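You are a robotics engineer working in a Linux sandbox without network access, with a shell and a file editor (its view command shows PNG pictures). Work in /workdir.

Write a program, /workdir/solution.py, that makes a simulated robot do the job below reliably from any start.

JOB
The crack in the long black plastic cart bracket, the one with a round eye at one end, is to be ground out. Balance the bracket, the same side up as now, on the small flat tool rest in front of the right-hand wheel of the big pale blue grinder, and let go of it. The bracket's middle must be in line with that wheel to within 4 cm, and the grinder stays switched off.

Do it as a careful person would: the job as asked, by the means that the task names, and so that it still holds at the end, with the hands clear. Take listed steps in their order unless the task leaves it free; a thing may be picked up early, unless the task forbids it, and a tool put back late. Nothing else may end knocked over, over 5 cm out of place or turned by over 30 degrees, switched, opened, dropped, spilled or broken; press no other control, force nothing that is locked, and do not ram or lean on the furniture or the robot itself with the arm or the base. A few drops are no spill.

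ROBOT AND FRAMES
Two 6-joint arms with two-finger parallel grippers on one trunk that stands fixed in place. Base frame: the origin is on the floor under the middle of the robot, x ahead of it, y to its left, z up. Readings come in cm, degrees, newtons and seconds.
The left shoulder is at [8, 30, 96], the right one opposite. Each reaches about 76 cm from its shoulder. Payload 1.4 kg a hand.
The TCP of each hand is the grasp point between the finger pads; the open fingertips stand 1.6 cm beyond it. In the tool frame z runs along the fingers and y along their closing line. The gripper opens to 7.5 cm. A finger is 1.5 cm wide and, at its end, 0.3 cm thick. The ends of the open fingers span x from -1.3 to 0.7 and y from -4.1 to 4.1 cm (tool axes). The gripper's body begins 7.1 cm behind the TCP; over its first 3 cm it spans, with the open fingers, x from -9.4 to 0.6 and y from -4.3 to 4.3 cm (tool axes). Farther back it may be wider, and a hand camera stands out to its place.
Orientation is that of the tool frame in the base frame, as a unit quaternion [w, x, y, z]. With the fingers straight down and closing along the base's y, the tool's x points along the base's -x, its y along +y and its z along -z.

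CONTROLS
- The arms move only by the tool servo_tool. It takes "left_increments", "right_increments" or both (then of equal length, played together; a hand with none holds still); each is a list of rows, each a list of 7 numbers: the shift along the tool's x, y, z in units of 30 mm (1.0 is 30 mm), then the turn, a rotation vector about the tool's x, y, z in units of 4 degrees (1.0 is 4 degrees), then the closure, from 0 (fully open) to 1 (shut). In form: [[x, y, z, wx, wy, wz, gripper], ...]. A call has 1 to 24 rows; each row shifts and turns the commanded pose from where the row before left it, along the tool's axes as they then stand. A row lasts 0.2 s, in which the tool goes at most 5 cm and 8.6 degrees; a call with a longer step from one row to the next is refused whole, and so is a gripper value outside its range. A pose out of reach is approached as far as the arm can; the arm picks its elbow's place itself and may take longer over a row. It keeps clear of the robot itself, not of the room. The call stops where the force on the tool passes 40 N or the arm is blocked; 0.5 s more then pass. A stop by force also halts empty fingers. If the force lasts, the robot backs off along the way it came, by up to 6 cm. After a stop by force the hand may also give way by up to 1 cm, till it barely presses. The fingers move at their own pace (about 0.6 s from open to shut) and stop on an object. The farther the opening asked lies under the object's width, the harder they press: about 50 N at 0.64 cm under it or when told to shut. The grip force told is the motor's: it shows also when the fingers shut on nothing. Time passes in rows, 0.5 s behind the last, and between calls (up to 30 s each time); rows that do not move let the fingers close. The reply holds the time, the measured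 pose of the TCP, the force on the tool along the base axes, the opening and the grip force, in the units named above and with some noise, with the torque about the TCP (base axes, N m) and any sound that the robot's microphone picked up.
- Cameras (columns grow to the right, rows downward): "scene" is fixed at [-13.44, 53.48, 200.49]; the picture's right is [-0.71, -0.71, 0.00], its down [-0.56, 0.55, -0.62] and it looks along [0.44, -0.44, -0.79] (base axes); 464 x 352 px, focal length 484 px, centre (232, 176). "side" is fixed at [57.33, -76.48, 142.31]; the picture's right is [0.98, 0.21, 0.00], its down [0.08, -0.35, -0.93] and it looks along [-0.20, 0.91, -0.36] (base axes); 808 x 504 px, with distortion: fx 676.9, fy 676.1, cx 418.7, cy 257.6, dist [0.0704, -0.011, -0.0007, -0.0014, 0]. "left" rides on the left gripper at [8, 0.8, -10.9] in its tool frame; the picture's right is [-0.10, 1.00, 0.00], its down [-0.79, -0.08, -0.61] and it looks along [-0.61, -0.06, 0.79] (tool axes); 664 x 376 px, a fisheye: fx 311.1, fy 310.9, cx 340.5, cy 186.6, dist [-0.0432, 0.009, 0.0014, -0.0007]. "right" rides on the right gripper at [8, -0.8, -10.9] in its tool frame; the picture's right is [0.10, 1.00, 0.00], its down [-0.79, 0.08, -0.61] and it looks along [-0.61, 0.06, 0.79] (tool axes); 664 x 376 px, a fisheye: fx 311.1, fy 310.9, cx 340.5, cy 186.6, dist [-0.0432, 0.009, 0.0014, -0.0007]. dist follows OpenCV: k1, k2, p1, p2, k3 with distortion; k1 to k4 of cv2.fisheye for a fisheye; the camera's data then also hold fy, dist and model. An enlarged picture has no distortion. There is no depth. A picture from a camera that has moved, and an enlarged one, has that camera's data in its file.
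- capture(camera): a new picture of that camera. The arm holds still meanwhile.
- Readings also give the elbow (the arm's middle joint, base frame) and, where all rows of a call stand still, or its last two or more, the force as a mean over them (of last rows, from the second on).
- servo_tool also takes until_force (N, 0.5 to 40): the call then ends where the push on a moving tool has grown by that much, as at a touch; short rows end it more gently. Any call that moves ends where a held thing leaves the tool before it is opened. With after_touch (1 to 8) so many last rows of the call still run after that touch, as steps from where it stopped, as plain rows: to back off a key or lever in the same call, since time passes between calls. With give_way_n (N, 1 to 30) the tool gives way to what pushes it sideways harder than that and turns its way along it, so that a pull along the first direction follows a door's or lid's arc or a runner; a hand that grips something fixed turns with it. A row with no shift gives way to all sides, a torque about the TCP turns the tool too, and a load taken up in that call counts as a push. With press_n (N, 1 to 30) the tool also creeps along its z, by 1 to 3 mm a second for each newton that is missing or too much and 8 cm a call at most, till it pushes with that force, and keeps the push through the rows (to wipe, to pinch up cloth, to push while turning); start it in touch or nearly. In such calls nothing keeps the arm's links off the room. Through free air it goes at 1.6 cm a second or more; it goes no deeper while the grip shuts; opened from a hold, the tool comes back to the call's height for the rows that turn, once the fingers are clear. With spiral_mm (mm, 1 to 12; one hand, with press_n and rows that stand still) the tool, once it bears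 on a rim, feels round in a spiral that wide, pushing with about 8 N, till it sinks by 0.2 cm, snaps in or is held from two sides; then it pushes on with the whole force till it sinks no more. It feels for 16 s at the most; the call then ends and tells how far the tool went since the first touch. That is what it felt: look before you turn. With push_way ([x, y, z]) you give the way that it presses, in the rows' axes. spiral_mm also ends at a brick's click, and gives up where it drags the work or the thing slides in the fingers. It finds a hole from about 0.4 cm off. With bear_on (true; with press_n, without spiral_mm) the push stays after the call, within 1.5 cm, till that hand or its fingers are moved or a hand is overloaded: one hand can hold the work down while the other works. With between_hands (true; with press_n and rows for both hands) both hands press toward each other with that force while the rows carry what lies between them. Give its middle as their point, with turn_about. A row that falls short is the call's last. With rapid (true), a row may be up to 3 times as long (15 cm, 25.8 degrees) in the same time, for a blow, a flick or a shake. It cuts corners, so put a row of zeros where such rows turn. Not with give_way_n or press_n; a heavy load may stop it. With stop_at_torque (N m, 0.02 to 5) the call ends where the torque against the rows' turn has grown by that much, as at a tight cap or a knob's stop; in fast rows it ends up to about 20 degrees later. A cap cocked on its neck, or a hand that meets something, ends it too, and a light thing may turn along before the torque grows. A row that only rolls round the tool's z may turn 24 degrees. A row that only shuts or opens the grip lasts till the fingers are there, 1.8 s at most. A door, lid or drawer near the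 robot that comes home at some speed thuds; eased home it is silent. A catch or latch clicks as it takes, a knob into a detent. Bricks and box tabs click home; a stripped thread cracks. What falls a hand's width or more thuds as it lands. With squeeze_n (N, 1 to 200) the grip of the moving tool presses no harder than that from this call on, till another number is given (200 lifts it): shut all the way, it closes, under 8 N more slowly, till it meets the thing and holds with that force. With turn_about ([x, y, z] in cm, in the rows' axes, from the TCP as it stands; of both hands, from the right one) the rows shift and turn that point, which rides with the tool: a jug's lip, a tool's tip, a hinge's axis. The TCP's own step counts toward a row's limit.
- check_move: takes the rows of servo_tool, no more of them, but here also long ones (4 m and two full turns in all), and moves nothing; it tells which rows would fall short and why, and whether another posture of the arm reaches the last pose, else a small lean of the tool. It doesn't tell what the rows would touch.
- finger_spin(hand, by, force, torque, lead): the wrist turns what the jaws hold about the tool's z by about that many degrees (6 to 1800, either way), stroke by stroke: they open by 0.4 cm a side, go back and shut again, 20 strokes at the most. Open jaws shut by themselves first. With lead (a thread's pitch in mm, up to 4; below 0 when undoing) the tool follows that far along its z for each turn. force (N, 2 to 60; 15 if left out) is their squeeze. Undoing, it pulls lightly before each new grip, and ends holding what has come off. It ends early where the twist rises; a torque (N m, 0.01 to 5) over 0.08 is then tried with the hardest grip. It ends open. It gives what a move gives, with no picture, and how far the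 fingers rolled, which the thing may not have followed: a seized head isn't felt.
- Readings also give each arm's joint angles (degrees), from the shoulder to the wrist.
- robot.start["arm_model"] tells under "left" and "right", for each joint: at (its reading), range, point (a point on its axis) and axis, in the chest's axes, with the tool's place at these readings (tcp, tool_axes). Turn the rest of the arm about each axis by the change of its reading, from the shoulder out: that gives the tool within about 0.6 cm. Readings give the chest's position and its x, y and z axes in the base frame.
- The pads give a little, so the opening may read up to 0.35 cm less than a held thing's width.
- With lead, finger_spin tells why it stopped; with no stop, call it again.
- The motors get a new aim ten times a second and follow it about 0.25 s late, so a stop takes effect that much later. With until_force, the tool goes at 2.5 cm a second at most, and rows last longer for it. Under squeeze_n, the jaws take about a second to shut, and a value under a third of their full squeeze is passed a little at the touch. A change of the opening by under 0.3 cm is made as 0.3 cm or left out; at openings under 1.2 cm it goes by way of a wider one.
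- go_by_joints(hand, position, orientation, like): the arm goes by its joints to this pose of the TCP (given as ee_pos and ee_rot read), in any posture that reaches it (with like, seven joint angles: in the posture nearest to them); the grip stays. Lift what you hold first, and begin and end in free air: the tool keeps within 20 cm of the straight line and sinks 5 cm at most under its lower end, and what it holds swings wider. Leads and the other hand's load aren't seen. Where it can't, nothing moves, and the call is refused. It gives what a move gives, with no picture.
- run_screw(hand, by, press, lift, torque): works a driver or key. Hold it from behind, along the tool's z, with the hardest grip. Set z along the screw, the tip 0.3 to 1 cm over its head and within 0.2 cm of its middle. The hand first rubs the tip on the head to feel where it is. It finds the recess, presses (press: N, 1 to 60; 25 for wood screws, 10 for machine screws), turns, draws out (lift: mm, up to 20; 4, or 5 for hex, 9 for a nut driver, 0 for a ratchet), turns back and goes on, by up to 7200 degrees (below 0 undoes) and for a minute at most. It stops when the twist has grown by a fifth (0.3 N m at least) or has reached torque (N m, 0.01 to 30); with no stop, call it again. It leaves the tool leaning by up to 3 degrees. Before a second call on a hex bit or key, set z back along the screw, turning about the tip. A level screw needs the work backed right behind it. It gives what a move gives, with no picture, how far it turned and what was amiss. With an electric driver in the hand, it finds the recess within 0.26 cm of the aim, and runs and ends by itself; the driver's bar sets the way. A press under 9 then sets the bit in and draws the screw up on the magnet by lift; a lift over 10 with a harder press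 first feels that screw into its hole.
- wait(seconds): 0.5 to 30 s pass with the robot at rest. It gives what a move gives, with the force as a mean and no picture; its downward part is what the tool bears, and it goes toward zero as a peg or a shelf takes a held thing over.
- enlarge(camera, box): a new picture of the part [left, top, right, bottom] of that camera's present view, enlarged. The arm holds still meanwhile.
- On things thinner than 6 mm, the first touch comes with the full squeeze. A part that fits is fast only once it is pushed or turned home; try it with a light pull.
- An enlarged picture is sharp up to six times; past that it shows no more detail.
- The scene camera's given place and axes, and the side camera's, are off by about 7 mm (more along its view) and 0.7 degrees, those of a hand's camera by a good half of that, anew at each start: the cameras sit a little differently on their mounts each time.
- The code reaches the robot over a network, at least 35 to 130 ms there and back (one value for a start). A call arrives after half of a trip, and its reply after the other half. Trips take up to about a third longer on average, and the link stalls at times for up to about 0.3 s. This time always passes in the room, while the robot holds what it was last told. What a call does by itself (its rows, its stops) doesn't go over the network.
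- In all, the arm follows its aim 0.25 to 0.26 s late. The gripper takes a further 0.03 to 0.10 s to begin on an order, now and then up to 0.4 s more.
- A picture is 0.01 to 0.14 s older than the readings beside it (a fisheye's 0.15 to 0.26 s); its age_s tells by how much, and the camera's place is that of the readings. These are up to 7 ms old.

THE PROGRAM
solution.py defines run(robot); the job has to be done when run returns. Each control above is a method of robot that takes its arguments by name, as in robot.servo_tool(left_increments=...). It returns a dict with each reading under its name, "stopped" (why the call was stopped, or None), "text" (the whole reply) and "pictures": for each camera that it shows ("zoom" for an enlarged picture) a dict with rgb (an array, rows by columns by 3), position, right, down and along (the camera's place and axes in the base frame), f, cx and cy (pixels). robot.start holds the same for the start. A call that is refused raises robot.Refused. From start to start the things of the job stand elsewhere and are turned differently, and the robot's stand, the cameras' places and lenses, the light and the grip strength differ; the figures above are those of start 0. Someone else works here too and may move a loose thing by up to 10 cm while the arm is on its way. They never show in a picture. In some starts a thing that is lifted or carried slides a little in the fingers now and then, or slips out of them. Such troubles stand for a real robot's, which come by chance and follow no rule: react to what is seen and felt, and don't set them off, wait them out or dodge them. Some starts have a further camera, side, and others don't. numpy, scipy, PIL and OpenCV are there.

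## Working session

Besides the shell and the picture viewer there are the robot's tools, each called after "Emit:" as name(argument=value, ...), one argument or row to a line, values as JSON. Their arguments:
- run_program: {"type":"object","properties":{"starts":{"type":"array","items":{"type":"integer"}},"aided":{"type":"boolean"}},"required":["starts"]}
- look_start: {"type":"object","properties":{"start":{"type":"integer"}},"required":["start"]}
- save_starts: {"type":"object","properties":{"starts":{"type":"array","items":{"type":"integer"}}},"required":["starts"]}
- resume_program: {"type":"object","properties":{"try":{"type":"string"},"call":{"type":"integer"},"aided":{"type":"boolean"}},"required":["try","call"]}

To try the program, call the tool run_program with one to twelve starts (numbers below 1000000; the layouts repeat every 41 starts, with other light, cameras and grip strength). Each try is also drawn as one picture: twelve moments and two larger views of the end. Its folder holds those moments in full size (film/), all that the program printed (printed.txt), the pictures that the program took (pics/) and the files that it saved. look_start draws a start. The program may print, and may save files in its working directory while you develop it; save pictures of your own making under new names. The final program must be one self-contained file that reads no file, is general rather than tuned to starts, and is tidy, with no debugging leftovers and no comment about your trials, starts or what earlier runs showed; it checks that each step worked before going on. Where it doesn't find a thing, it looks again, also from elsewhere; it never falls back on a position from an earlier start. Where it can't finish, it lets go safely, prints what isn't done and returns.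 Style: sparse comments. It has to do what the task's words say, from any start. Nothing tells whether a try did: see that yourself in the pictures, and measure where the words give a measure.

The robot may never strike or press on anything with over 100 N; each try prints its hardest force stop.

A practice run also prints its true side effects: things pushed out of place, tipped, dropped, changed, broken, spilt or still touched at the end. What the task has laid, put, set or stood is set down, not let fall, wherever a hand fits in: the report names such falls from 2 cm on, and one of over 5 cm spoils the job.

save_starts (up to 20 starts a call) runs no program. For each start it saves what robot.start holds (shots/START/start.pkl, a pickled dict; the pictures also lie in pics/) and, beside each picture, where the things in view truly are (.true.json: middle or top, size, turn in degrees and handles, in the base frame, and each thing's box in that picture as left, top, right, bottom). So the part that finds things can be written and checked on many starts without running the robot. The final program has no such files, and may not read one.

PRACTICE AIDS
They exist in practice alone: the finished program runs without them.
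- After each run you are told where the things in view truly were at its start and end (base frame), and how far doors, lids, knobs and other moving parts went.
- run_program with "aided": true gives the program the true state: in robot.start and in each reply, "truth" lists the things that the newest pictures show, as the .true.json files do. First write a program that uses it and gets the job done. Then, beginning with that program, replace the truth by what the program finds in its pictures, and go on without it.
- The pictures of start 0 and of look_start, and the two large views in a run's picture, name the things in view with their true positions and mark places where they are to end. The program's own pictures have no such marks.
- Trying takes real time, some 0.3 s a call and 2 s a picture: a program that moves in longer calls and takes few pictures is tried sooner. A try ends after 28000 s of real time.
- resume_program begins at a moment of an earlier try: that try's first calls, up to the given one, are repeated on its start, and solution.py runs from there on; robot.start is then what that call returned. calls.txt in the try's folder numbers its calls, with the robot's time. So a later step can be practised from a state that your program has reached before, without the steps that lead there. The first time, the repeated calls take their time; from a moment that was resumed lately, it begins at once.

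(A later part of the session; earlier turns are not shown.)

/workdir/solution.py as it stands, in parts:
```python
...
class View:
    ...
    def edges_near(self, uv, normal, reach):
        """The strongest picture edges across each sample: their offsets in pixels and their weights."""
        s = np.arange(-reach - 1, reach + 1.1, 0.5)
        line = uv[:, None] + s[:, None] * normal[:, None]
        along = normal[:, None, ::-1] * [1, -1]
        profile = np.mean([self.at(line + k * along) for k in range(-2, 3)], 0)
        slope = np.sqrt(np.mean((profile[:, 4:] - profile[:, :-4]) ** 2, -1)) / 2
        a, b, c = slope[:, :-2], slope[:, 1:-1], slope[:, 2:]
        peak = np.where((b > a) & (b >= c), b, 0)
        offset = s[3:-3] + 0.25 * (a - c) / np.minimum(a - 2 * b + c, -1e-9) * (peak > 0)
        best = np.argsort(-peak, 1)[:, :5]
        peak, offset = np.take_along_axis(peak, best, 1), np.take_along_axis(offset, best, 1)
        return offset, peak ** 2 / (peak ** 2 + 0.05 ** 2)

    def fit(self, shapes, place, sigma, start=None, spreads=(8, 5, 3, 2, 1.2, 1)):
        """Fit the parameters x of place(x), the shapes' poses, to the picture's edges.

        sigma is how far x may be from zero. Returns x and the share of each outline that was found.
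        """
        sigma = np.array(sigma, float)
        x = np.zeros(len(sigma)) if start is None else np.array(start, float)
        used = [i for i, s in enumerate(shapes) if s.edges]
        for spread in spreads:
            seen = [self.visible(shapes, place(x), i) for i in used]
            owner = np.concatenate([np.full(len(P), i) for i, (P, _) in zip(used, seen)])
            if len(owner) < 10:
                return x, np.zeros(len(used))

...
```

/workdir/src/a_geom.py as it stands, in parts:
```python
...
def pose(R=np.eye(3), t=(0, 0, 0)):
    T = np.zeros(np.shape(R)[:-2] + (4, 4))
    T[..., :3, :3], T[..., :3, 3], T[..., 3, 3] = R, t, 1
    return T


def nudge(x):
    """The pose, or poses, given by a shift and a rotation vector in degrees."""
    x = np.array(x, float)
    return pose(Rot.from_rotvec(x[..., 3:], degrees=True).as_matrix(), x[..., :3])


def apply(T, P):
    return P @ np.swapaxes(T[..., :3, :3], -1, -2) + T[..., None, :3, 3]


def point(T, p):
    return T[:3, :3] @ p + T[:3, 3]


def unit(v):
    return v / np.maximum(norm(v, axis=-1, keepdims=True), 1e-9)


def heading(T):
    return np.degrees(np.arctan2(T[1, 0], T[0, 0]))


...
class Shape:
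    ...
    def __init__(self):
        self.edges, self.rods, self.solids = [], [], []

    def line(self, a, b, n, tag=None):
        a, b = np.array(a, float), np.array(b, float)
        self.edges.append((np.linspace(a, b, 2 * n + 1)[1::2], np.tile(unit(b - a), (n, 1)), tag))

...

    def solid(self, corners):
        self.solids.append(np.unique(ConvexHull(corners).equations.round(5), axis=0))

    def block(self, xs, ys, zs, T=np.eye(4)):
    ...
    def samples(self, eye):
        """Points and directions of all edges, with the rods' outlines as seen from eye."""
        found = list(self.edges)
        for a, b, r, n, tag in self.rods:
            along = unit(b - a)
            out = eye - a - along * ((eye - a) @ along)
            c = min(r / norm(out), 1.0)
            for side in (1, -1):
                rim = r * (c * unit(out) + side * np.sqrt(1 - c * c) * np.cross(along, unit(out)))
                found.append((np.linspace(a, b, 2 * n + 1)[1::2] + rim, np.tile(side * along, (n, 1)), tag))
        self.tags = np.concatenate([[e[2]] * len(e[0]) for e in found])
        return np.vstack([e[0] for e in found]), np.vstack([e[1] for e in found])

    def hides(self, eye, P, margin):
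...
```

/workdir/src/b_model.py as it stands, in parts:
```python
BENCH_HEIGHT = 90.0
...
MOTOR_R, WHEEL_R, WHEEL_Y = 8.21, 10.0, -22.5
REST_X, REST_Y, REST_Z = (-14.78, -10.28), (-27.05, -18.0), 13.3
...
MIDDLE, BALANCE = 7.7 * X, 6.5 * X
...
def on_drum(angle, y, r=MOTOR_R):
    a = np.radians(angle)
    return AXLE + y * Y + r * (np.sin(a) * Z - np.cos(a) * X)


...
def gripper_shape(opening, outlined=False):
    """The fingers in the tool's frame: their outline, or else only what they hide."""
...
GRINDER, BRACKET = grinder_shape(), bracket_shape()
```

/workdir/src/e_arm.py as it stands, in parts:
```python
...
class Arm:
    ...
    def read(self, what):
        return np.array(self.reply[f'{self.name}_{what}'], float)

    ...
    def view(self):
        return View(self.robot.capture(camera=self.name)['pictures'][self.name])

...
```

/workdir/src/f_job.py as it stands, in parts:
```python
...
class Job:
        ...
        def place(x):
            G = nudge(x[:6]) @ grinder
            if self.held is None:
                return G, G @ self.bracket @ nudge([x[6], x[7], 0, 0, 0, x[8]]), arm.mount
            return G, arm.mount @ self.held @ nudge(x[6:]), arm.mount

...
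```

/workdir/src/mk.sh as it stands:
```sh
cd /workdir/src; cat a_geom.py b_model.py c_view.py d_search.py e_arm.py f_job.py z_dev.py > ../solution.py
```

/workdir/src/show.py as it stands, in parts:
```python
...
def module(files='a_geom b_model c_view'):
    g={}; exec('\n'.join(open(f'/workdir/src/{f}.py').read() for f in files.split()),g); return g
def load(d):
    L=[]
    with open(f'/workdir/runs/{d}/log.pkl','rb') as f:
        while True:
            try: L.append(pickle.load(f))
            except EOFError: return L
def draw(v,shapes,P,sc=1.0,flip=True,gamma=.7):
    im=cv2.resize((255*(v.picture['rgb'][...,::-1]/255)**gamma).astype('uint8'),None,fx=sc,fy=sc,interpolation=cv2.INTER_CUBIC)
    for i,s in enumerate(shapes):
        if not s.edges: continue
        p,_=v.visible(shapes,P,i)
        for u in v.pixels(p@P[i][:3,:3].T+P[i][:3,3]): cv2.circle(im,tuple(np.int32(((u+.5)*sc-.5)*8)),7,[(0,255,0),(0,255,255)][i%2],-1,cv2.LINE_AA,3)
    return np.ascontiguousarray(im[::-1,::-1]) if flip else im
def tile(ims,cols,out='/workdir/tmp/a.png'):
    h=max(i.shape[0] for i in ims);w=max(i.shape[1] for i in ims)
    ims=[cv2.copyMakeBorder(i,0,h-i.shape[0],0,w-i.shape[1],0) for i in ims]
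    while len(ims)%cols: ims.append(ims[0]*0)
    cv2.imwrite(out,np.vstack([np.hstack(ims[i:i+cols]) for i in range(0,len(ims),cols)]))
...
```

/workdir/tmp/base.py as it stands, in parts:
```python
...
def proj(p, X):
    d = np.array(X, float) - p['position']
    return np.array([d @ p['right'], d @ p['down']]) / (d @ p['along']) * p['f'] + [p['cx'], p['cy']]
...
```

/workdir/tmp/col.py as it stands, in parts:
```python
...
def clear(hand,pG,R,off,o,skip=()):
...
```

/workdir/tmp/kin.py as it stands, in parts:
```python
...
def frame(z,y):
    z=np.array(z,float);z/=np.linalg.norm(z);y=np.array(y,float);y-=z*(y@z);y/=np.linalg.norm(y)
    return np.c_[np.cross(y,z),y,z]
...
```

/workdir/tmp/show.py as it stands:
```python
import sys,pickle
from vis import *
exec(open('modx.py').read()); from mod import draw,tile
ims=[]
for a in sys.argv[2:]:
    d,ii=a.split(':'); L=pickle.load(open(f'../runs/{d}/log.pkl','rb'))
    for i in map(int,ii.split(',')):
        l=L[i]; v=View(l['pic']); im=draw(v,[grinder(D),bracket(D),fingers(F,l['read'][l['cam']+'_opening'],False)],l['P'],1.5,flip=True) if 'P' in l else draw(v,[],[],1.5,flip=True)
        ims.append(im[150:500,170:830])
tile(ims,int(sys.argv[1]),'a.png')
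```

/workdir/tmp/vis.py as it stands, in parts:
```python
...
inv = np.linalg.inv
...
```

```bash
cd /workdir/src; mkdir -p old; cp *.py old/; python3 - <<'E'
import re
s=open('a_geom.py').read()
s=s.replace("n, tag=None)","n)").replace(", tag))","))").replace("r, n, tag in self.rods","r, n in self.rods")
s=s.replace("        self.tags = np.concatenate([[e[2]] * len(e[0]) for e in found])\n","")
s=s.replace("self.edges, self.rods, self.solids = [], [], []","self.edges, self.rods, self.solids, self.corners = [], [], [], []")
s=s.replace("    def solid(self, corners):\n","    def solid(self, corners):\n        self.corners.append(np.array(corners, float))\n")
open('a_geom.py','w').write(s)
s=open('b_model.py').read()
s=re.sub(r", '[a-z]+(%d)*'( % [^\n]*?)?\)\n",")\n",s)
open('b_model.py','w').write(s)
E
diff old/b_model.py b_model.py | grep '^>' ; grep -n "tag" a_geom.py
cat > c_view.py <<'E'


class View:
    """A hand camera's picture with its lens. Poses given to it are in the camera's frame."""

    def __init__(self, picture):
        self.picture = picture
        self.pose = pose(np.c_[picture['right'], picture['down'], picture['along']], picture['position'])
        self.image = np.log(cv2.GaussianBlur(picture['rgb'].astype(np.float32), (0, 0), 0.8) + 20)
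        self.fisheye = picture.get('model') == 'fisheye'
        self.covered = np.zeros(self.image.shape[:2], np.uint8)

    def pixels(self, P):
        p = self.picture
        x, y, z = P[..., 0], P[..., 1], P[..., 2]
        if self.fisheye:
            r = np.maximum(np.hypot(x, y), 1e-9)
            a = np.arctan2(r, z)
            k = a * np.polyval([*p['dist'][::-1], 1], np.minimum(a * a, 2)) / r
        else:
            k = 1 / np.maximum(z, 1e-3)
        return np.stack([x * k * p['f'] + p['cx'] - 0.5, y * k * p.get('fy', p['f']) + p['cy'] - 0.5], -1)

    def at(self, uv, image=None):
        uv = uv.astype(np.float32)
        image = self.image if image is None else image
        return cv2.remap(image, uv[..., 0], uv[..., 1], cv2.INTER_LINEAR, borderMode=cv2.BORDER_REPLICATE)

    def inside(self, uv):
        p, (height, width) = self.picture, self.image.shape[:2]
        ok = (uv > 3).all(-1) & (uv < [width - 4, height - 4]).all(-1)
        return ok & (norm(uv - [p['cx'], p['cy']], axis=-1) < p['f']) if self.fisheye else ok

    def cover(self, hand, mount):
        """Mark the part of the picture that the fingers take up."""
        for corners in hand.corners[:2]:
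            cv2.fillConvexPoly(self.covered, cv2.convexHull(self.pixels(apply(mount, corners)).astype(np.int32)), 1)

    def mean_over(self, uv, values, neutral):
        """The mean of each row of values, those on the fingers or outside the picture counted as neutral."""
        return np.where(self.inside(uv) & (self.at(uv, self.covered) == 0), values, neutral).mean(1)

    def visible(self, shapes, poses, i):
        """The edge samples of shape i that no shape hides."""
        P, along = shapes[i].samples(inv(poses[i])[:3, 3])
        seen = apply(poses[i], P)
        ok = self.inside(self.pixels(seen))
        for j, other in enumerate(shapes):
            back = inv(poses[j])
            ok[ok] = ~other.hides(back[:3, 3], apply(back, seen[ok]), -0.03 if j == i else 0.1)
        return P[ok], along[ok]

    def across(self, P, ahead):
        uv = self.pixels(P)
        return uv, unit(self.pixels(ahead) - uv)[..., ::-1] * [1, -1]

    def contrast(self, poses, outline, width):
        """How well an outline follows the picture's edges at each of these poses."""
        P, along = outline
        uv, normal = self.across(apply(poses, P), apply(poses, P + 0.05 * along))
        steps = width * normal, width * normal[..., ::-1] * [1, -1]
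        over, beside = (np.abs(self.at(uv + step) - self.at(uv - step)).mean(-1) for step in steps)
        return self.mean_over(uv, np.maximum(over - beside, 0) / (over + 0.25), 0.15)

    def edges_near(self, uv, normal, reach):
        """The strongest picture edges across each sample: their offsets in pixels and their weights."""
        s = np.arange(-reach - 1, reach + 1.1, 0.5)
        line = uv[:, None] + s[:, None] * normal[:, None]
        along = normal[:, None, ::-1] * [1, -1]
        profile = np.mean([self.at(line + k * along) for k in range(-2, 3)], 0)
        slope = np.sqrt(np.mean((profile[:, 4:] - profile[:, :-4]) ** 2, -1)) / 2
        a, b, c = slope[:, :-2], slope[:, 1:-1], slope[:, 2:]
        peak = np.where((b > a) & (b >= c), b, 0)
        offset = s[3:-3] + 0.25 * (a - c) / np.minimum(a - 2 * b + c, -1e-9) * (peak > 0)
        best = np.argsort(-peak, 1)[:, :5]
        peak, offset = np.take_along_axis(peak, best, 1), np.take_along_axis(offset, best, 1)
        return offset, peak ** 2 / (peak ** 2 + 0.05 ** 2)

    def refine(self, shapes, fitted, place, sigma, x, spreads):
        for spread in spreads:
            seen = [self.visible(shapes, place(x), i) for i in range(fitted)]
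            owner = np.concatenate([np.full(len(P), i) for i, (P, _) in enumerate(seen)])
            if len(owner) < 10:
                return x, np.zeros(fitted)

            def points(x, ahead=0.0):
                return np.vstack([apply(T, P + ahead * along) for T, (P, along) in zip(place(x), seen)])

            uv, normal = self.across(points(x), points(x, 0.05))
            offset, strength = self.edges_near(uv, normal, int(2.5 * spread + 1))
            J = np.stack([((self.pixels(points(x + 0.01 * e)) - uv) * normal).sum(1) / 0.01 for e in np.eye(len(x))], 1)
            first = x
            for _ in range(6):
                miss = offset - (J @ (x - first))[:, None]
                w = strength * np.exp(-0.5 * (miss / spread) ** 2)
                w /= w.sum(1, keepdims=True) + 0.15
                H = J.T @ (J * w.sum(1)[:, None]) / spread ** 2 + np.diag(sigma ** -2)
                x = x + np.linalg.solve(H, J.T @ (w * miss).sum(1) / spread ** 2 - x / sigma ** 2)
        return x, np.array([w[owner == i].sum() / max((owner == i).sum(), 30) for i in range(fitted)])

    def fit(self, shapes, place, sigma, tries, fitted=1, guesses=()):
        """Fit the parameters x of place(x), the shapes' poses, to the picture's edges.

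        Only the first shapes are fitted; the others hide parts of them. sigma is how far x may be from zero.
        Returns the poses and the share of each fitted outline that was found.
        """
        sigma = np.array(sigma, float)
        spreads = 8, 5, 3, 2, 1.2, 1
        fits = [self.refine(shapes, fitted, place, sigma, x, spreads[1:]) for x in (0 * sigma, *guesses)]
        for x in np.random.default_rng(0).normal(size=(tries, len(sigma))) * sigma:
            fits.append(self.refine(shapes, fitted, place, sigma, x, spreads))
        x, shares = max(fits, key=lambda fit: fit[1].mean() - 0.001 * norm(fit[0] / sigma) ** 2)
        return place(x), shares
E
sed -i 's/for i,s in enumerate(shapes):/for i,s in enumerate(shapes[:len(P)]):/' show.py
cat > t5.py <<'E'
from show import *
import glob,os,time
np.set_printoptions(precision=2,suppress=True,linewidth=220)
globals().update(module('a_geom b_model c_view'))
runs=[os.path.basename(d) for d in sorted(glob.glob('../runs/01[12]*'))]
for sig in ([.1]*3+[1]*3,[.05,.25,.25,2,1.5,2],[.1,.4,.4,3,2,3]):
  allE=[]
  for d in runs:
    L=load(d); held=None; E=[]
    for i,l in enumerate(L):
        if l['held'] is None: held=inv(l['mount'])@l['P'][1]; continue
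        v=View(l['pic']); G=l['P'][0]; M=l['mount']; hand=gripper_shape(l['opening'])
        (B,_,_),f=v.fit([BRACKET,GRINDER,hand],lambda x:(M@held@nudge(x),G,M),sig,6)
        held=inv(M)@B
        (G,_,_),g=v.fit([GRINDER,BRACKET,hand],lambda x:(nudge(x)@G,B,M),[.5]*3+[1.5]*3,4)
        b=inv(G)@B
        if l['B'] is not None:
            e=point(b,[7.7,0,1.9])-point(l['B'],[7.7,0,1.9]); E.append([*e,(heading(b)-heading(l['B'])+180)%360-180,f[0],g[0]])
    if E: E=np.array(E); print(d,'rms',np.sqrt((E[:,:4]**2).mean(0)),'last',E[-1,:4],'shares min',E[:,4:].min(0),'mean',E[:,4:].mean(0)); allE.append(E)
  print(sig,np.sqrt((np.vstack(allE)[:,:4]**2).mean(0)))
E
python3 t5.py
```

```text
>     s.rod(AXLE - 9.4 * Y, AXLE + 9.4 * Y, MOTOR_R, 12)
>             s.arc(AXLE + (k * WHEEL_Y + side) * Y, -X, Z, WHEEL_R, -15, 35, 10)
>             s.line(on_drum(angle, -5.41), on_drum(angle, 5.78), 12)
>             s.arc(AXLE + y * Y, -X, Z, MOTOR_R, a, b, 4)
>         s.line([-9.7, -10.92, 0.39 + 0.39 * k], [-9.7, 10.92, 0.39 + 0.39 * k], 24)
>         s.line([-9.7, 10.92 * k, 0], [0, 10.92 * k, 0], 8)
>         s.line([-7.95, 9.02 * k, 0.78], [-6.32, 7.31 * k, 10], 10)
>         s.line([-8.58, -2 + 1.93 * k, 2.21], [-8.58, -2 + 1.93 * k, 7.02], 6)
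>         s.line([-8.58, -3.93, 4.61 + 2.4 * k], [-8.58, -0.07, 4.61 + 2.4 * k], 5)
>         s.line(point(paddle, [-2.42, 0.82 * k, 0.31]), point(paddle, [-0.6, 0.82 * k, 0.31]), 4)
>         s.line(point(paddle, [-2.42, -0.82, 0.31 * k]), point(paddle, [-2.42, 0.82, 0.31 * k]), 3)
>                 s.line([xs[i], ys[0], z], [xs[i], ys[1], z], 12)
>                 s.line([xs[0], ys[i], z], [xs[1], ys[i], z], 6)
>         s.line(corners[i], corners[i - 1], 6)
>     s.line([-15.7, -25, -3.57], [-15.7, 25, -3.57], 30)
>     s.rod(0 * Z, EYE_H * Z, EYE_R, 8)
>         s.arc(z * Z, X, Y, r, 0, 360, n)
>         s.line([BAR_END, k * BAR_W, 0], [BAR_END, k * BAR_W, BAR_H], 5)
>             s.line([2.5, k * BAR_W, z], [BAR_END, k * BAR_W, z], 25)
>             s.line([2.5, k * y, 3.15], [11, k * y, 3.15], 10)
>         s.line([BAR_END, -BAR_W, z], [BAR_END, BAR_W, z], 5)
011_start0 rms [0.15 0.09 0.09 0.99] last [-0.    0.13  0.05 -0.67] shares min [0.62 0.7 ] mean [0.7  0.76]
012_start15 rms [0.22 0.08 0.09 0.77] last [-0.16  0.09 -0.07 -0.4 ] shares min [0.67 0.69] mean [0.73 0.77]
012_start20 rms [0.23 0.13 0.09 0.61] last [-0.08  0.05 -0.1  -0.35] shares min [0.65 0.73] mean [0.69 0.78]
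012_start23 rms [0.19 0.08 0.08 1.27] last [ 0.05  0.09 -0.02 -0.07] shares min [0.62 0.68] mean [0.68 0.75]
012_start3 rms [0.24 0.13 0.06 0.46] last [-0.32 -0.14  0.09 -0.42] shares min [0.57 0.74] mean [0.71 0.78]
012_start7 rms [0.31 0.12 0.11 1.57] last [-0.07 -0.02 -0.04 -0.58] shares min [0.63 0.58] mean [0.68 0.74]
012_start9 rms [0.29 0.08 0.11 1.3 ] last [-0.33 -0.12 -0.2   2.75] shares min [0.61 0.68] mean [0.65 0.73]
[0.1, 0.1, 0.1, 1, 1, 1] [0.23 0.1  0.09 1.05]
011_start0 rms [0.22 0.11 0.11 1.51] last [ 0.01 -0.05  0.06 -0.07] shares min [0.63 0.7 ] mean [0.7  0.75]
012_start15 rms [0.21 0.08 0.1  0.83] last [-0.12 -0.06 -0.06 -0.07] shares min [0.68 0.69] mean [0.73 0.77]
012_start20 rms [0.27 0.14 0.09 1.07] last [ 0.01 -0.08  0.07 -0.76] shares min [0.66 0.72] mean [0.71 0.78]
012_start23 rms [0.37 0.12 0.12 2.46] last [-0.28 -0.13  0.07  2.54] shares min [0.64 0.67] mean [0.68 0.75]
012_start3 rms [0.43 0.12 0.13 2.37] last [-0.72 -0.11 -0.03 -2.54] shares min [0.57 0.73] mean [0.69 0.78]
012_start7 rms [0.43 0.18 0.22 0.82] last [-0.21 -0.15  0.08  0.08] shares min [0.58 0.57] mean [0.7  0.73]
012_start9 rms [0.42 0.07 0.16 1.56] last [-0.85 -0.07 -0.33  2.86] shares min [0.6  0.68] mean [0.65 0.73]
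[0.05, 0.25, 0.25, 2, 1.5, 2] [0.34 0.12 0.14 1.66]
011_start0 rms [0.16 0.09 0.1  1.82] last [ 0.    0.13  0.05 -0.67] shares min [0.62 0.7 ] mean [0.7  0.75]
012_start15 rms [0.24 0.08 0.09 1.03] last [-0.15  0.09 -0.07 -0.41] shares min [0.69 0.69] mean [0.73 0.77]
012_start20 rms [0.26 0.13 0.1  1.  ] last [-0.02  0.1   0.07 -1.14] shares min [0.62 0.73] mean [0.7  0.78]
012_start23 rms [0.4  0.12 0.17 2.08] last [-0.35 -0.11 -0.02  2.91] shares min [0.61 0.67] mean [0.67 0.76]
012_start3 rms [0.44 0.13 0.14 2.44] last [-0.72 -0.11 -0.03 -2.52] shares min [0.57 0.73] mean [0.69 0.78]
012_start7 rms [0.48 0.2  0.22 1.33] last [-0.31 -0.27  0.06 -0.34] shares min [0.63 0.57] mean [0.71 0.73]
012_start9 rms [0.52 0.08 0.21 2.23] last [-0.84 -0.05 -0.33  2.58] shares min [0.54 0.68] mean [0.64 0.73]
[0.1, 0.4, 0.4, 3, 2, 3] [0.37 0.13 0.15 1.77]
```

```bash
cd /workdir/src; cat > d_search.py <<'E'


def explore(score, reach, first, keep):
    """Good parameter sets within +-reach and their scores, the best first, by a random search that narrows down."""
    rng = np.random.default_rng(0)
    reach = np.array(reach, float)
    x = rng.uniform(-1, 1, (first, len(reach))) * reach
    value = np.concatenate([score(part) for part in np.array_split(x, first // 2000 + 1)])
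    x = x[np.argsort(-value)[:keep]]
    for scatter in (0.12, 0.08, 0.05, 0.03, 0.02):
        trials = np.clip(x[:, None] + rng.normal(size=(keep, 60, len(reach))) * reach * scatter, -reach, reach)
        trials[:, 0] = x
        values = score(trials.reshape(-1, len(reach))).reshape(keep, 60)
        x, value = trials[np.arange(keep), values.argmax(1)], values.max(1)
    order = np.argsort(-value)
    return x[order], value[order]


def grinder_patches():
    """Points on the grinder with their log brightness and redness, relative to its pale blue paint, and a weight."""
    def drum(angles, ys, r=MOTOR_R):
        return [on_drum(a, y, r) for a in angles for y in ys]

    pale = drum((15, 27, 40), np.linspace(-9, 9, 7)) + drum(np.linspace(-20, 100, 7), (-9.3, -7, 7, 9.3))
    return (
        (pale, 0, 0, 2),
        (drum((-4, 1, 6), np.linspace(-4.8, 5.2, 7)), -0.65, 0.9, 2),
        (drum((0, 25, 50, 75), (-12.5, 12.5), 6.3) + drum((0, 25, 50, 75), (-17, 17), 5.3), -1.0, 0.08, 1),
        (drum((-5, 10, 25), (WHEEL_Y, -WHEEL_Y), WHEEL_R), 0, 0.08, 0.5),
        (drum((-65, -50, -35), (WHEEL_Y, -WHEEL_Y), 11.6), -1.3, 0.08, 0.5),
        ([[-7.5, y, z] for y in (-6, -5, 1.5, 4, 6) for z in (3.5, 6)], -0.15, 0, 0.5),
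        ([[-8.6, y, z] for y in (-3.3, -0.7) for z in (5.5, 6.5)], -1.0, 0.08, 0.5),
        ([[-10.4, y, 4.2] for y in (-2.3, -1.7)], -0.1, 0.9, 0.3),
    )


PATCHES = grinder_patches()


def grinder_likeness(view, poses):
    """How well the picture's colours match the grinder at each of these poses."""
    colour = np.dstack([view.image.mean(2), view.image[..., 0] - view.image[..., 1]])
    total, paint = 1, None
    for points, brightness, redness, weight in PATCHES:
        uv = view.pixels(apply(poses, np.array(points, float)))
        seen = view.at(uv, colour)
        if paint is None:
            paint = np.median(seen, 1, keepdims=True)
        miss = (seen - paint - [brightness, redness]) / [0.45, 0.06 + 0.4 * redness]
        total = total * (0.1 + view.mean_over(uv, np.exp(-0.5 * (miss ** 2).sum(-1)), 0.3)) ** weight
    return total


def bracket_likeness(view, poses, outline, paint):
    """How well the picture shows this outline round an even inside, darker than the paint, at each of these poses."""
    uv = view.pixels(apply(poses, np.linspace([-1.6, 0, 1], [17, 0, 1], 24)))
    core = view.at(uv).mean(-1)
    shade = np.median(core, 1, keepdims=True)
    even = view.mean_over(uv, np.exp(-0.5 * ((core - shade) / 0.3) ** 2), 0.5)
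    width = 0.3 * view.picture['f'] / norm(poses[:, :3, 3], axis=1)
    return view.contrast(poses, outline, width[:, None, None]) * even * np.clip((paint - shade[:, 0]) / 0.5, 0.1, 1)


def settle_grinder(view, hand, mount, rough):
    """The grinder's pose near a rough one, and the share of its outline that was found."""
    shapes, sigma = [GRINDER, hand], np.array([1.0] * 3 + [2.5] * 3)
    P, along = view.visible(shapes, (rough, mount), 0)
    if len(P) < 40:
        return rough, 0

    def place(x):
        return nudge(x[..., :3] @ np.eye(3, 6)) @ rough @ nudge(x * [0, 0, 0, 1, 1, 1]), mount

    guesses = explore(lambda x: view.contrast(place(x)[0], (P[::2], along[::2]), 3), 2.5 * sigma, 4000, 10)[0]
    (G, _), (share,) = view.fit(shapes, place, sigma, 3, guesses=guesses[:4])
    return G, share


def find_grinder(view, hand, mount):
    """As settle_grinder, but searched for all over the bench."""
    def places(x):
        standing = nudge(np.c_[x[:, :3] + [70, 0, BENCH_HEIGHT], 0 * x[:, :2], x[:, 3]])
        return nudge(np.c_[0 * x[:, :3], x[:, 4], 0 * x[:, 4], x[:, 5]]) @ inv(view.pose) @ standing

    rough = places(explore(lambda x: grinder_likeness(view, places(x)), [25, 45, 2, 25, 5, 5], 40000, 30)[0][:6])
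    return max((settle_grinder(view, hand, mount, G) for G in rough), key=lambda found: found[1])


def find_bracket(view, hand, mount, G):
    """The bracket's pose in the grinder's frame, on the bench or on the rest, and how well it matches."""
    paint = np.percentile(view.at(view.pixels(apply(G, np.array([PATCHES[0][0]])))).mean(-1), 75)
    eye = inv(G)[:3, 3]
    found = []
    for centre, reach, first in (([-11, 0, 0], [6, 30, 35], 9000), ([-13, WHEEL_Y, REST_Z], [3, 7, 25], 1500)):
        for turn in (-90, 90):
            def places(x):
                return nudge(np.c_[x[:, :2], 0 * x, turn + x[:, 2]] + [*centre, 0, 0, 0]) @ pose(t=-MIDDLE)

            facing = point(inv(nudge([centre[0], eye[1], centre[2], 0, 0, turn]) @ pose(t=-MIDDLE)), eye)
            P, along = BRACKET.samples(facing)
            shown = ~BRACKET.hides(facing, P, -0.03)
            x, values = explore(lambda x: bracket_likeness(view, G @ places(x), (P[shown], along[shown]), paint), reach, first, 10)
            for B, value in zip(places(x[:2]), values):
                def place(x):
                    return G @ B @ nudge([x[0], x[1], 0, 0, 0, x[2]]), G, mount

                poses, (share,) = view.fit([BRACKET, GRINDER, hand], place, [0.5, 0.5, 3], 2)
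                found.append((inv(G) @ poses[0], share * value))
                DEBUG.append((value, share))
    return max(found, key=lambda f: f[1])
DEBUG = []
E
cat > t2.py <<'E'
from show import *
import time,glob,os
np.set_printoptions(precision=2,suppress=True,linewidth=220)
globals().update(module('a_geom b_model c_view d_search'))
def gerr(G,T):
    p=np.array([[-12,-22,13],[-12,0,0.]]); return norm(apply(inv(T)@G,p)-p,axis=1).max()
mode=sys.argv[1]
for d in sorted(sum([glob.glob('../runs/'+a) for a in sys.argv[2:]],[])):
    d=os.path.basename(d); L=load(d)
    for i,l in enumerate(L):
        far=l['stack'][0] in('locate','survey')
        v=View(l['pic']); hand=gripper_shape(l['opening']); M=l['mount']; v.cover(hand,M); t=time.time(); DEBUG.clear()
        if mode=='g' and far:
            G,q=find_grinder(v,hand,M); print(d,i,l['cam'][0],l['stack'][0],'%.2f -> %.2f err %.1f t%.1f'%(l['found'][0],q,gerr(G,l['P'][0]),time.time()-t))
        if mode=='b' and l['held'] is None and (far or norm(l['P'][1][:3,3])>13):
            B,q=find_bracket(v,hand,M,l['P'][0]); T=inv(l['P'][0])@l['P'][1]
            print(d[4:],i,l['cam'][0],l['stack'][0][:4],'d%.0f'%norm(l['P'][1][:3,3]),'z%.0f'%T[2,3],'err %.1f q %.2f'%(norm((B-T)[:3,3]),q),' '.join('%.0f/%.0f'%tuple(100*np.array(max(DEBUG[k:k+2],key=np.prod))) for k in (0,2,4,6)),'t%.0f'%(time.time()-t))
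E
(python3 t2.py g '012*' > /tmp/g.txt &  python3 t2.py b '012*' > /tmp/b.txt; wait); cat /tmp/g.txt /tmp/b.txt
```

```text
012_start15 0 r locate 0.77 -> 0.74 err 0.2 t3.3
012_start15 1 r survey 0.77 -> 0.72 err 0.1 t3.3
012_start15 2 l locate 0.78 -> 0.74 err 0.1 t3.2
012_start15 3 l survey 0.76 -> 0.74 err 0.1 t3.4
012_start15 31 r survey 0.75 -> 0.73 err 0.1 t3.2
012_start20 0 r locate 0.58 -> 0.71 err 1.1 t3.4
012_start20 1 r survey 0.53 -> 0.65 err 2.5 t3.3
012_start20 2 l locate 0.77 -> 0.75 err 0.1 t3.2
012_start20 3 l survey 0.78 -> 0.76 err 0.1 t3.5
012_start20 32 r survey 0.77 -> 0.76 err 0.3 t3.4
012_start23 0 r locate 0.75 -> 0.55 err 31.2 t3.4
012_start23 1 r survey 0.72 -> 0.73 err 0.3 t3.5
012_start23 2 l locate 0.73 -> 0.71 err 0.3 t3.4
012_start23 3 l survey 0.74 -> 0.73 err 0.2 t3.7
012_start23 34 r survey 0.76 -> 0.75 err 0.1 t3.4
012_start3 0 r locate 0.74 -> 0.75 err 0.3 t3.5
012_start3 1 r survey 0.72 -> 0.73 err 0.1 t3.4
012_start3 19 r survey 0.72 -> 0.70 err 0.3 t3.5
012_start3 49 r survey 0.72 -> 0.71 err 0.2 t3.5
012_start7 0 r locate 0.66 -> 0.58 err 28.1 t2.9
012_start7 1 r survey 0.65 -> 0.61 err 2.3 t3.6
012_start7 29 r survey 0.66 -> 0.65 err 0.3 t3.6
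012_start9 0 r locate 0.74 -> 0.62 err 39.4 t2.9
012_start9 1 r survey 0.73 -> 0.71 err 0.1 t3.4
012_start9 21 r survey 0.73 -> 0.69 err 0.2 t3.3
start15 0 r loca d61 z0 err 0.1 q 0.33 42/79 37/67 18/53 14/48 t2
start15 1 r surv d49 z0 err 0.0 q 0.35 46/76 39/62 17/54 19/49 t2
start15 2 l loca d50 z0 err 0.1 q 0.34 46/74 36/62 14/64 11/54 t2
start15 3 l surv d41 z0 err 0.0 q 0.35 47/75 38/58 14/54 16/61 t2
start15 4 l gras d28 z0 err 0.0 q 0.39 49/79 37/60 23/19 24/19 t2
start15 5 l gras d20 z0 err 0.1 q 0.37 51/73 44/62 34/48 25/47 t1
start15 6 l gras d17 z0 err 0.1 q 0.23 47/48 41/37 27/42 25/41 t1
start15 7 l gras d14 z0 err 32.4 q 0.21 41/50 38/56 18/57 17/57 t1
start15 8 l gras d14 z0 err 30.7 q 0.21 35/62 34/50 16/38 15/51 t1
start15 9 l gras d13 z0 err 19.0 q 0.23 38/60 34/62 17/46 16/35 t1
start15 10 l gras d14 z0 err 13.1 q 0.36 50/71 52/70 17/46 16/37 t1
start15 11 l gras d14 z0 err 20.9 q 0.39 52/76 52/66 17/44 16/53 t1
start15 12 l gras d14 z0 err 10.7 q 0.35 51/67 51/69 18/40 17/39 t1
start15 13 l gras d14 z0 err 19.8 q 0.22 40/55 41/41 18/66 20/62 t1
start15 14 l gras d14 z0 err 21.2 q 0.20 50/36 44/46 22/54 22/60 t1
start15 28 l set_ d14 z13 err 0.1 q 0.31 8/38 9/60 46/66 47/52 t2
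start15 29 l with d15 z13 err 5.0 q 0.13 7/0 7/0 28/47 23/45 t2
start15 30 l with d28 z13 err 4.6 q 0.23 7/0 7/0 37/62 29/64 t2
start15 31 r surv d35 z13 err 0.1 q 0.20 24/53 26/50 29/68 26/58 t2
start20 0 r loca d61 z0 err 2.5 q 0.27 37/72 35/64 15/47 16/50 t2
start20 1 r surv d46 z0 err 0.7 q 0.30 43/70 36/63 15/47 15/51 t2
start20 2 l loca d44 z0 err 0.2 q 0.37 47/79 36/68 11/54 10/68 t2
start20 3 l surv d41 z0 err 0.0 q 0.36 45/80 33/59 19/65 18/61 t2
start20 4 l gras d28 z0 err 0.1 q 0.36 44/81 36/57 18/32 17/24 t2
start20 5 l gras d19 z0 err 0.1 q 0.37 47/79 39/63 35/44 26/40 t2
start20 6 l gras d16 z0 err 0.1 q 0.37 48/76 46/45 32/50 26/44 t1
start20 7 l gras d14 z0 err 0.2 q 0.14 31/44 25/51 20/60 19/55 t1
start20 8 l gras d13 z0 err 2.6 q 0.13 28/48 24/49 19/37 18/53 t1
start20 9 l gras d14 z0 err 3.6 q 0.25 47/53 41/56 19/39 18/54 t1
start20 10 l gras d13 z0 err 3.3 q 0.26 47/55 41/60 19/37 18/51 t1
start20 11 l gras d14 z0 err 15.8 q 0.35 49/71 51/69 18/47 18/45 t2
start20 12 l gras d14 z0 err 12.3 q 0.26 35/38 47/56 20/49 17/46 t2
start20 13 l gras d13 z0 err 7.6 q 0.14 27/41 33/42 18/43 18/40 t2
start20 14 l gras d13 z0 err 7.4 q 0.14 26/40 33/44 11/43 9/30 t2
start20 31 l with d26 z13 err 1.5 q 0.30 7/0 7/0 37/80 37/76 t2
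start20 32 r surv d36 z13 err 49.9 q 0.16 28/57 26/57 22/66 18/64 t2
start23 0 r loca d55 z0 err 0.0 q 0.39 49/79 41/63 21/56 21/55 t2
start23 1 r surv d47 z0 err 0.0 q 0.39 50/78 41/61 18/56 22/56 t2
start23 2 l loca d40 z0 err 0.2 q 0.37 51/73 39/56 17/43 17/58 t2
start23 3 l surv d41 z0 err 0.1 q 0.38 51/74 37/55 14/55 17/59 t2
start23 4 l gras d28 z0 err 0.1 q 0.41 52/78 44/55 19/27 21/14 t2
start23 5 l gras d20 z0 err 0.2 q 0.45 60/75 46/63 28/41 22/36 t2
start23 6 l gras d16 z0 err 0.1 q 0.45 60/76 51/53 19/37 17/50 t1
start23 7 l gras d14 z0 err 0.0 q 0.42 56/75 46/49 18/66 19/53 t1
start23 8 l gras d13 z0 err 0.0 q 0.41 56/73 47/44 20/60 17/52 t1
start23 9 l gras d14 z0 err 0.1 q 0.44 58/75 51/47 15/65 14/56 t1
start23 10 l gras d14 z0 err 0.0 q 0.44 59/75 52/54 18/67 16/61 t1
start23 11 l gras d14 z0 err 23.8 q 0.51 67/77 65/75 17/71 15/59 t2
start23 12 l gras d14 z0 err 24.7 q 0.50 65/76 63/78 19/39 17/62 t2
start23 13 l gras d14 z0 err 0.1 q 0.42 61/70 53/48 21/39 18/32 t2
start23 14 l gras d14 z0 err 0.1 q 0.41 59/69 51/44 21/41 18/33 t2
start23 15 l gras d14 z0 err 7.1 q 0.13 29/36 28/47 5/24 7/43 t1
start23 32 l with d13 z13 err 0.4 q 0.39 7/0 7/0 51/76 41/60 t1
start23 33 l with d26 z13 err 4.0 q 0.34 7/0 7/0 50/68 44/63 t2
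start23 34 r surv d36 z13 err 0.2 q 0.28 25/58 28/57 38/75 34/66 t2
start3 0 r loca d46 z0 err 0.0 q 0.42 40/68 51/83 21/53 20/52 t2
start3 1 r surv d40 z0 err 0.1 q 0.47 41/66 57/83 18/52 21/52 t2
start3 2 r gras d29 z0 err 0.0 q 0.47 44/62 58/82 20/56 19/65 t2
start3 3 r gras d19 z0 err 21.6 q 0.33 58/57 50/50 19/38 17/36 t1
start3 4 r gras d15 z0 err 1.4 q 0.31 54/47 55/56 18/49 19/19 t1
start3 18 r with d26 z-0 err 17.6 q 0.36 55/65 53/61 17/44 17/44 t1
start3 19 r surv d40 z0 err 0.1 q 0.38 37/63 47/80 19/53 22/55 t2
start3 20 r gras d29 z-0 err 0.0 q 0.41 44/65 51/80 18/44 17/51 t2
start3 21 r gras d20 z-0 err 0.1 q 0.34 37/66 42/80 17/30 19/34 t2
start3 22 r gras d16 z-0 err 3.5 q 0.28 41/50 50/57 18/51 16/42 t1
start3 23 r gras d14 z-0 err 3.1 q 0.27 46/53 50/54 18/34 20/31 t1
start3 24 r gras d13 z-0 err 35.7 q 0.27 50/55 49/54 18/29 19/0 t1
start3 25 r gras d13 z-0 err 35.9 q 0.32 48/67 49/52 17/27 19/24 t1
start3 26 r gras d14 z-0 err 34.6 q 0.33 52/65 49/47 19/31 19/23 t1
start3 27 r gras d13 z-0 err 34.7 q 0.35 52/67 50/46 19/31 18/4 t1
start3 28 r gras d13 z-0 err 4.8 q 0.26 48/49 49/53 18/28 18/0 t1
start3 29 r gras d14 z-0 err 37.1 q 0.55 66/82 64/76 18/24 18/0 t2
start3 30 r gras d13 z-0 err 25.3 q 0.51 63/67 65/77 17/38 17/0 t1
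start3 31 r gras d13 z-0 err 19.7 q 0.43 59/39 65/67 17/39 17/0 t1
start3 32 r gras d13 z-0 err 40.0 q 0.49 63/77 64/63 18/22 18/0 t1
start3 46 r set_ d13 z13 err 3.4 q 0.30 8/0 10/0 51/56 49/61 t1
start3 47 r with d14 z13 err 0.5 q 0.35 8/0 8/0 38/61 49/72 t1
start3 48 r with d27 z13 err 1.9 q 0.35 9/0 9/0 39/55 47/75 t2
start3 49 r surv d33 z13 err 0.1 q 0.29 25/59 29/60 33/59 37/79 t2
start7 0 r loca d57 z0 err 0.0 q 0.33 34/65 42/79 15/49 17/58 t2
start7 1 r surv d44 z0 err 0.1 q 0.32 35/66 42/77 17/51 22/54 t2
start7 2 r gras d31 z0 err 0.2 q 0.29 34/63 39/75 21/69 16/47 t2
start7 3 r gras d21 z-0 err 0.1 q 0.42 42/63 54/79 25/41 18/41 t2
start7 4 r gras d16 z0 err 0.1 q 0.29 46/47 50/58 27/38 25/46 t1
start7 5 r gras d14 z0 err 2.5 q 0.24 42/50 50/47 23/62 22/49 t1
start7 6 r gras d14 z0 err 32.2 q 0.50 60/83 64/74 17/23 15/31 t1
start7 7 r gras d14 z0 err 34.7 q 0.48 58/82 60/76 18/30 17/24 t1
start7 8 r gras d14 z-0 err 2.3 q 0.30 43/49 48/61 20/46 18/37 t1
start7 9 r gras d14 z0 err 2.9 q 0.31 44/49 51/60 18/33 15/30 t1
start7 10 r gras d14 z0 err 0.1 q 0.35 44/45 51/67 17/0 15/19 t1
start7 27 r with d13 z13 err 1.8 q 0.28 8/0 7/0 41/41 49/56 t1
start7 28 r with d26 z13 err 2.2 q 0.32 8/0 7/0 34/49 40/81 t2
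start7 29 r surv d34 z13 err 0.1 q 0.32 24/56 28/60 32/63 40/79 t2
start9 0 r loca d49 z0 err 0.1 q 0.29 30/64 39/74 16/49 15/48 t2
start9 1 r surv d40 z0 err 0.1 q 0.32 32/63 42/76 18/45 19/49 t2
start9 2 r gras d29 z0 err 0.0 q 0.29 34/56 41/70 19/54 16/61 t2
start9 3 r gras d19 z0 err 25.3 q 0.29 48/59 47/48 19/35 15/26 t1
start9 4 r gras d15 z0 err 0.1 q 0.20 31/38 31/67 19/41 18/19 t1
start9 20 r with d25 z-0 err 11.0 q 0.27 47/54 46/60 16/27 16/21 t1
start9 21 r surv d41 z-0 err 0.3 q 0.34 34/55 44/77 18/46 19/49 t2
start9 22 r gras d29 z-0 err 0.0 q 0.32 37/54 43/74 22/53 20/59 t2
start9 23 r gras d20 z-0 err 0.1 q 0.35 40/58 48/72 16/30 17/22 t2
start9 24 r gras d16 z-0 err 0.3 q 0.21 40/43 51/41 25/40 19/47 t1
start9 25 r gras d14 z-0 err 0.1 q 0.24 47/43 48/50 20/45 18/0 t1
start9 26 r gras d14 z-0 err 22.7 q 0.24 48/49 46/44 19/37 20/0 t1
start9 27 r gras d14 z-0 err 19.3 q 0.41 58/63 60/68 18/30 19/0 t1
start9 28 r gras d14 z-0 err 19.8 q 0.43 59/68 62/70 18/14 19/0 t1
start9 29 r gras d14 z-0 err 18.9 q 0.39 55/57 61/64 19/0 19/0 t1
start9 30 r gras d14 z-0 err 21.4 q 0.20 44/45 49/40 21/39 18/0 t1
start9 31 r gras d14 z-0 err 0.2 q 0.21 42/50 47/42 20/41 18/0 t1
start9 32 r gras d14 z-0 err 8.3 q 0.20 40/45 47/43 22/0 22/0 t1
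```

```bash
cd /workdir/src; cat > t6.py <<'E'
from show import *
np.set_printoptions(precision=3,suppress=True,linewidth=220)
globals().update(module('a_geom b_model c_view d_search'))
ims=[]
for d,i in (('012_start23',0),('012_start7',0),('012_start9',0),('012_start7',1)):
    l=load(d)[i]; v=View(l['pic']); hand=gripper_shape(l['opening']); M=l['mount']; v.cover(hand,M)
    G,q=find_grinder(v,hand,M)
    print(d,q,grinder_likeness(v,np.array([G,l['P'][0]])))
    def places(x):
        standing = nudge(np.c_[x[:, :3] + [70, 0, BENCH_HEIGHT], 0 * x[:, :2], x[:, 3]])
        return nudge(np.c_[0 * x[:, :3], x[:, 4], 0 * x[:, 4], x[:, 5]]) @ inv(v.pose) @ standing
    x,val=explore(lambda x: grinder_likeness(v, places(x)), [25, 45, 2, 25, 5, 5], 40000, 30)
    print(np.c_[x,val][:8]); print((v.pose@l['P'][0])[:3,3])
    for T in (G,l['P'][0]): ims.append(draw(v,[GRINDER,hand],(T,M),1.1))
tile(ims,2)
E
python3 t6.py
```

```text
012_start23 0.5469701350057555 [0.004 0.003]
[[16.685 45.     1.993 23.552  1.37  -4.787  0.038]
 [ 7.044 33.474  0.42  18.532  1.724  0.888  0.036]
 [10.94  37.599 -1.61  22.346 -2.335 -4.678  0.035]
 [10.427 37.624 -0.681 19.528  0.022 -1.282  0.032]
 [ 9.412 36.831 -0.584 18.89   1.951  2.773  0.032]
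 [ 9.105 35.992  0.438 19.801  1.006 -0.796  0.032]
 [-3.506 20.394  1.881  1.113  1.631 -2.082  0.032]
 [ 5.975 32.029  0.293 20.067  2.173  2.066  0.032]]
[61.986 15.196 90.524]
012_start7 0.5775043662884027 [0.001 0.   ]
[[ 17.007  43.264   2.    -21.989  -1.977  -1.378   0.009]
 [ 17.191  45.      1.224 -22.25    0.607   3.722   0.007]
 [ 12.271  39.926   0.399 -20.011  -0.353   3.668   0.005]
 [  9.412  36.054   1.107 -24.55   -4.03   -3.602   0.005]
 [-23.747 -45.      0.825   7.455   4.67   -1.548   0.005]
 [-24.689 -41.46   -0.61   24.692  -1.031  -2.635   0.004]
 [-25.    -41.712   0.737  21.918   4.04   -2.067   0.004]
 [-22.312 -45.      0.734  14.455   2.321   0.165   0.004]]
[66.741 20.943 94.215]
012_start9 0.6222161472239788 [0. 0.]
[[ 20.023  43.635   1.599  12.902   2.155   2.767   0.005]
 [ 19.158  44.123   1.551  10.2     2.186   2.997   0.005]
 [ 15.834  38.171  -0.704   9.737   0.512   3.102   0.004]
 [-24.03  -42.091  -0.728  24.74    0.168   0.08    0.004]
 [-18.164  39.258  -0.676 -23.971   4.248  -0.836   0.004]
 [ 22.317  45.      0.734   9.738  -0.423  -2.578   0.004]
 [ 16.348 -17.631  -0.38    6.395   3.234   3.189   0.004]
 [ -3.184 -23.958   0.851 -22.038   3.489  -2.104   0.004]]
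[65.958 16.947 91.943]
012_start7 0.6104778846184491 [0.019 0.008]
[[ -0.406  22.267   1.046   7.551  -0.66    4.957   0.024]
 [ -2.93   16.889   0.168 -18.656  -3.416   1.276   0.024]
 [  1.46   23.941  -1.236   5.967  -2.739   3.255   0.02 ]
 [ -0.546  20.792   1.146 -13.275  -2.117  -4.223   0.019]
 [  8.685  22.984   0.509 -20.763  -1.19    2.894   0.019]
 [  7.884  22.108   1.922 -23.94   -0.108   1.28    0.018]
 [  6.27   21.523   0.664 -24.659  -1.756  -0.084   0.018]
 [  2.802  24.649   1.128   1.11    0.6     3.425   0.018]]
[66.601 21.475 93.018]
```

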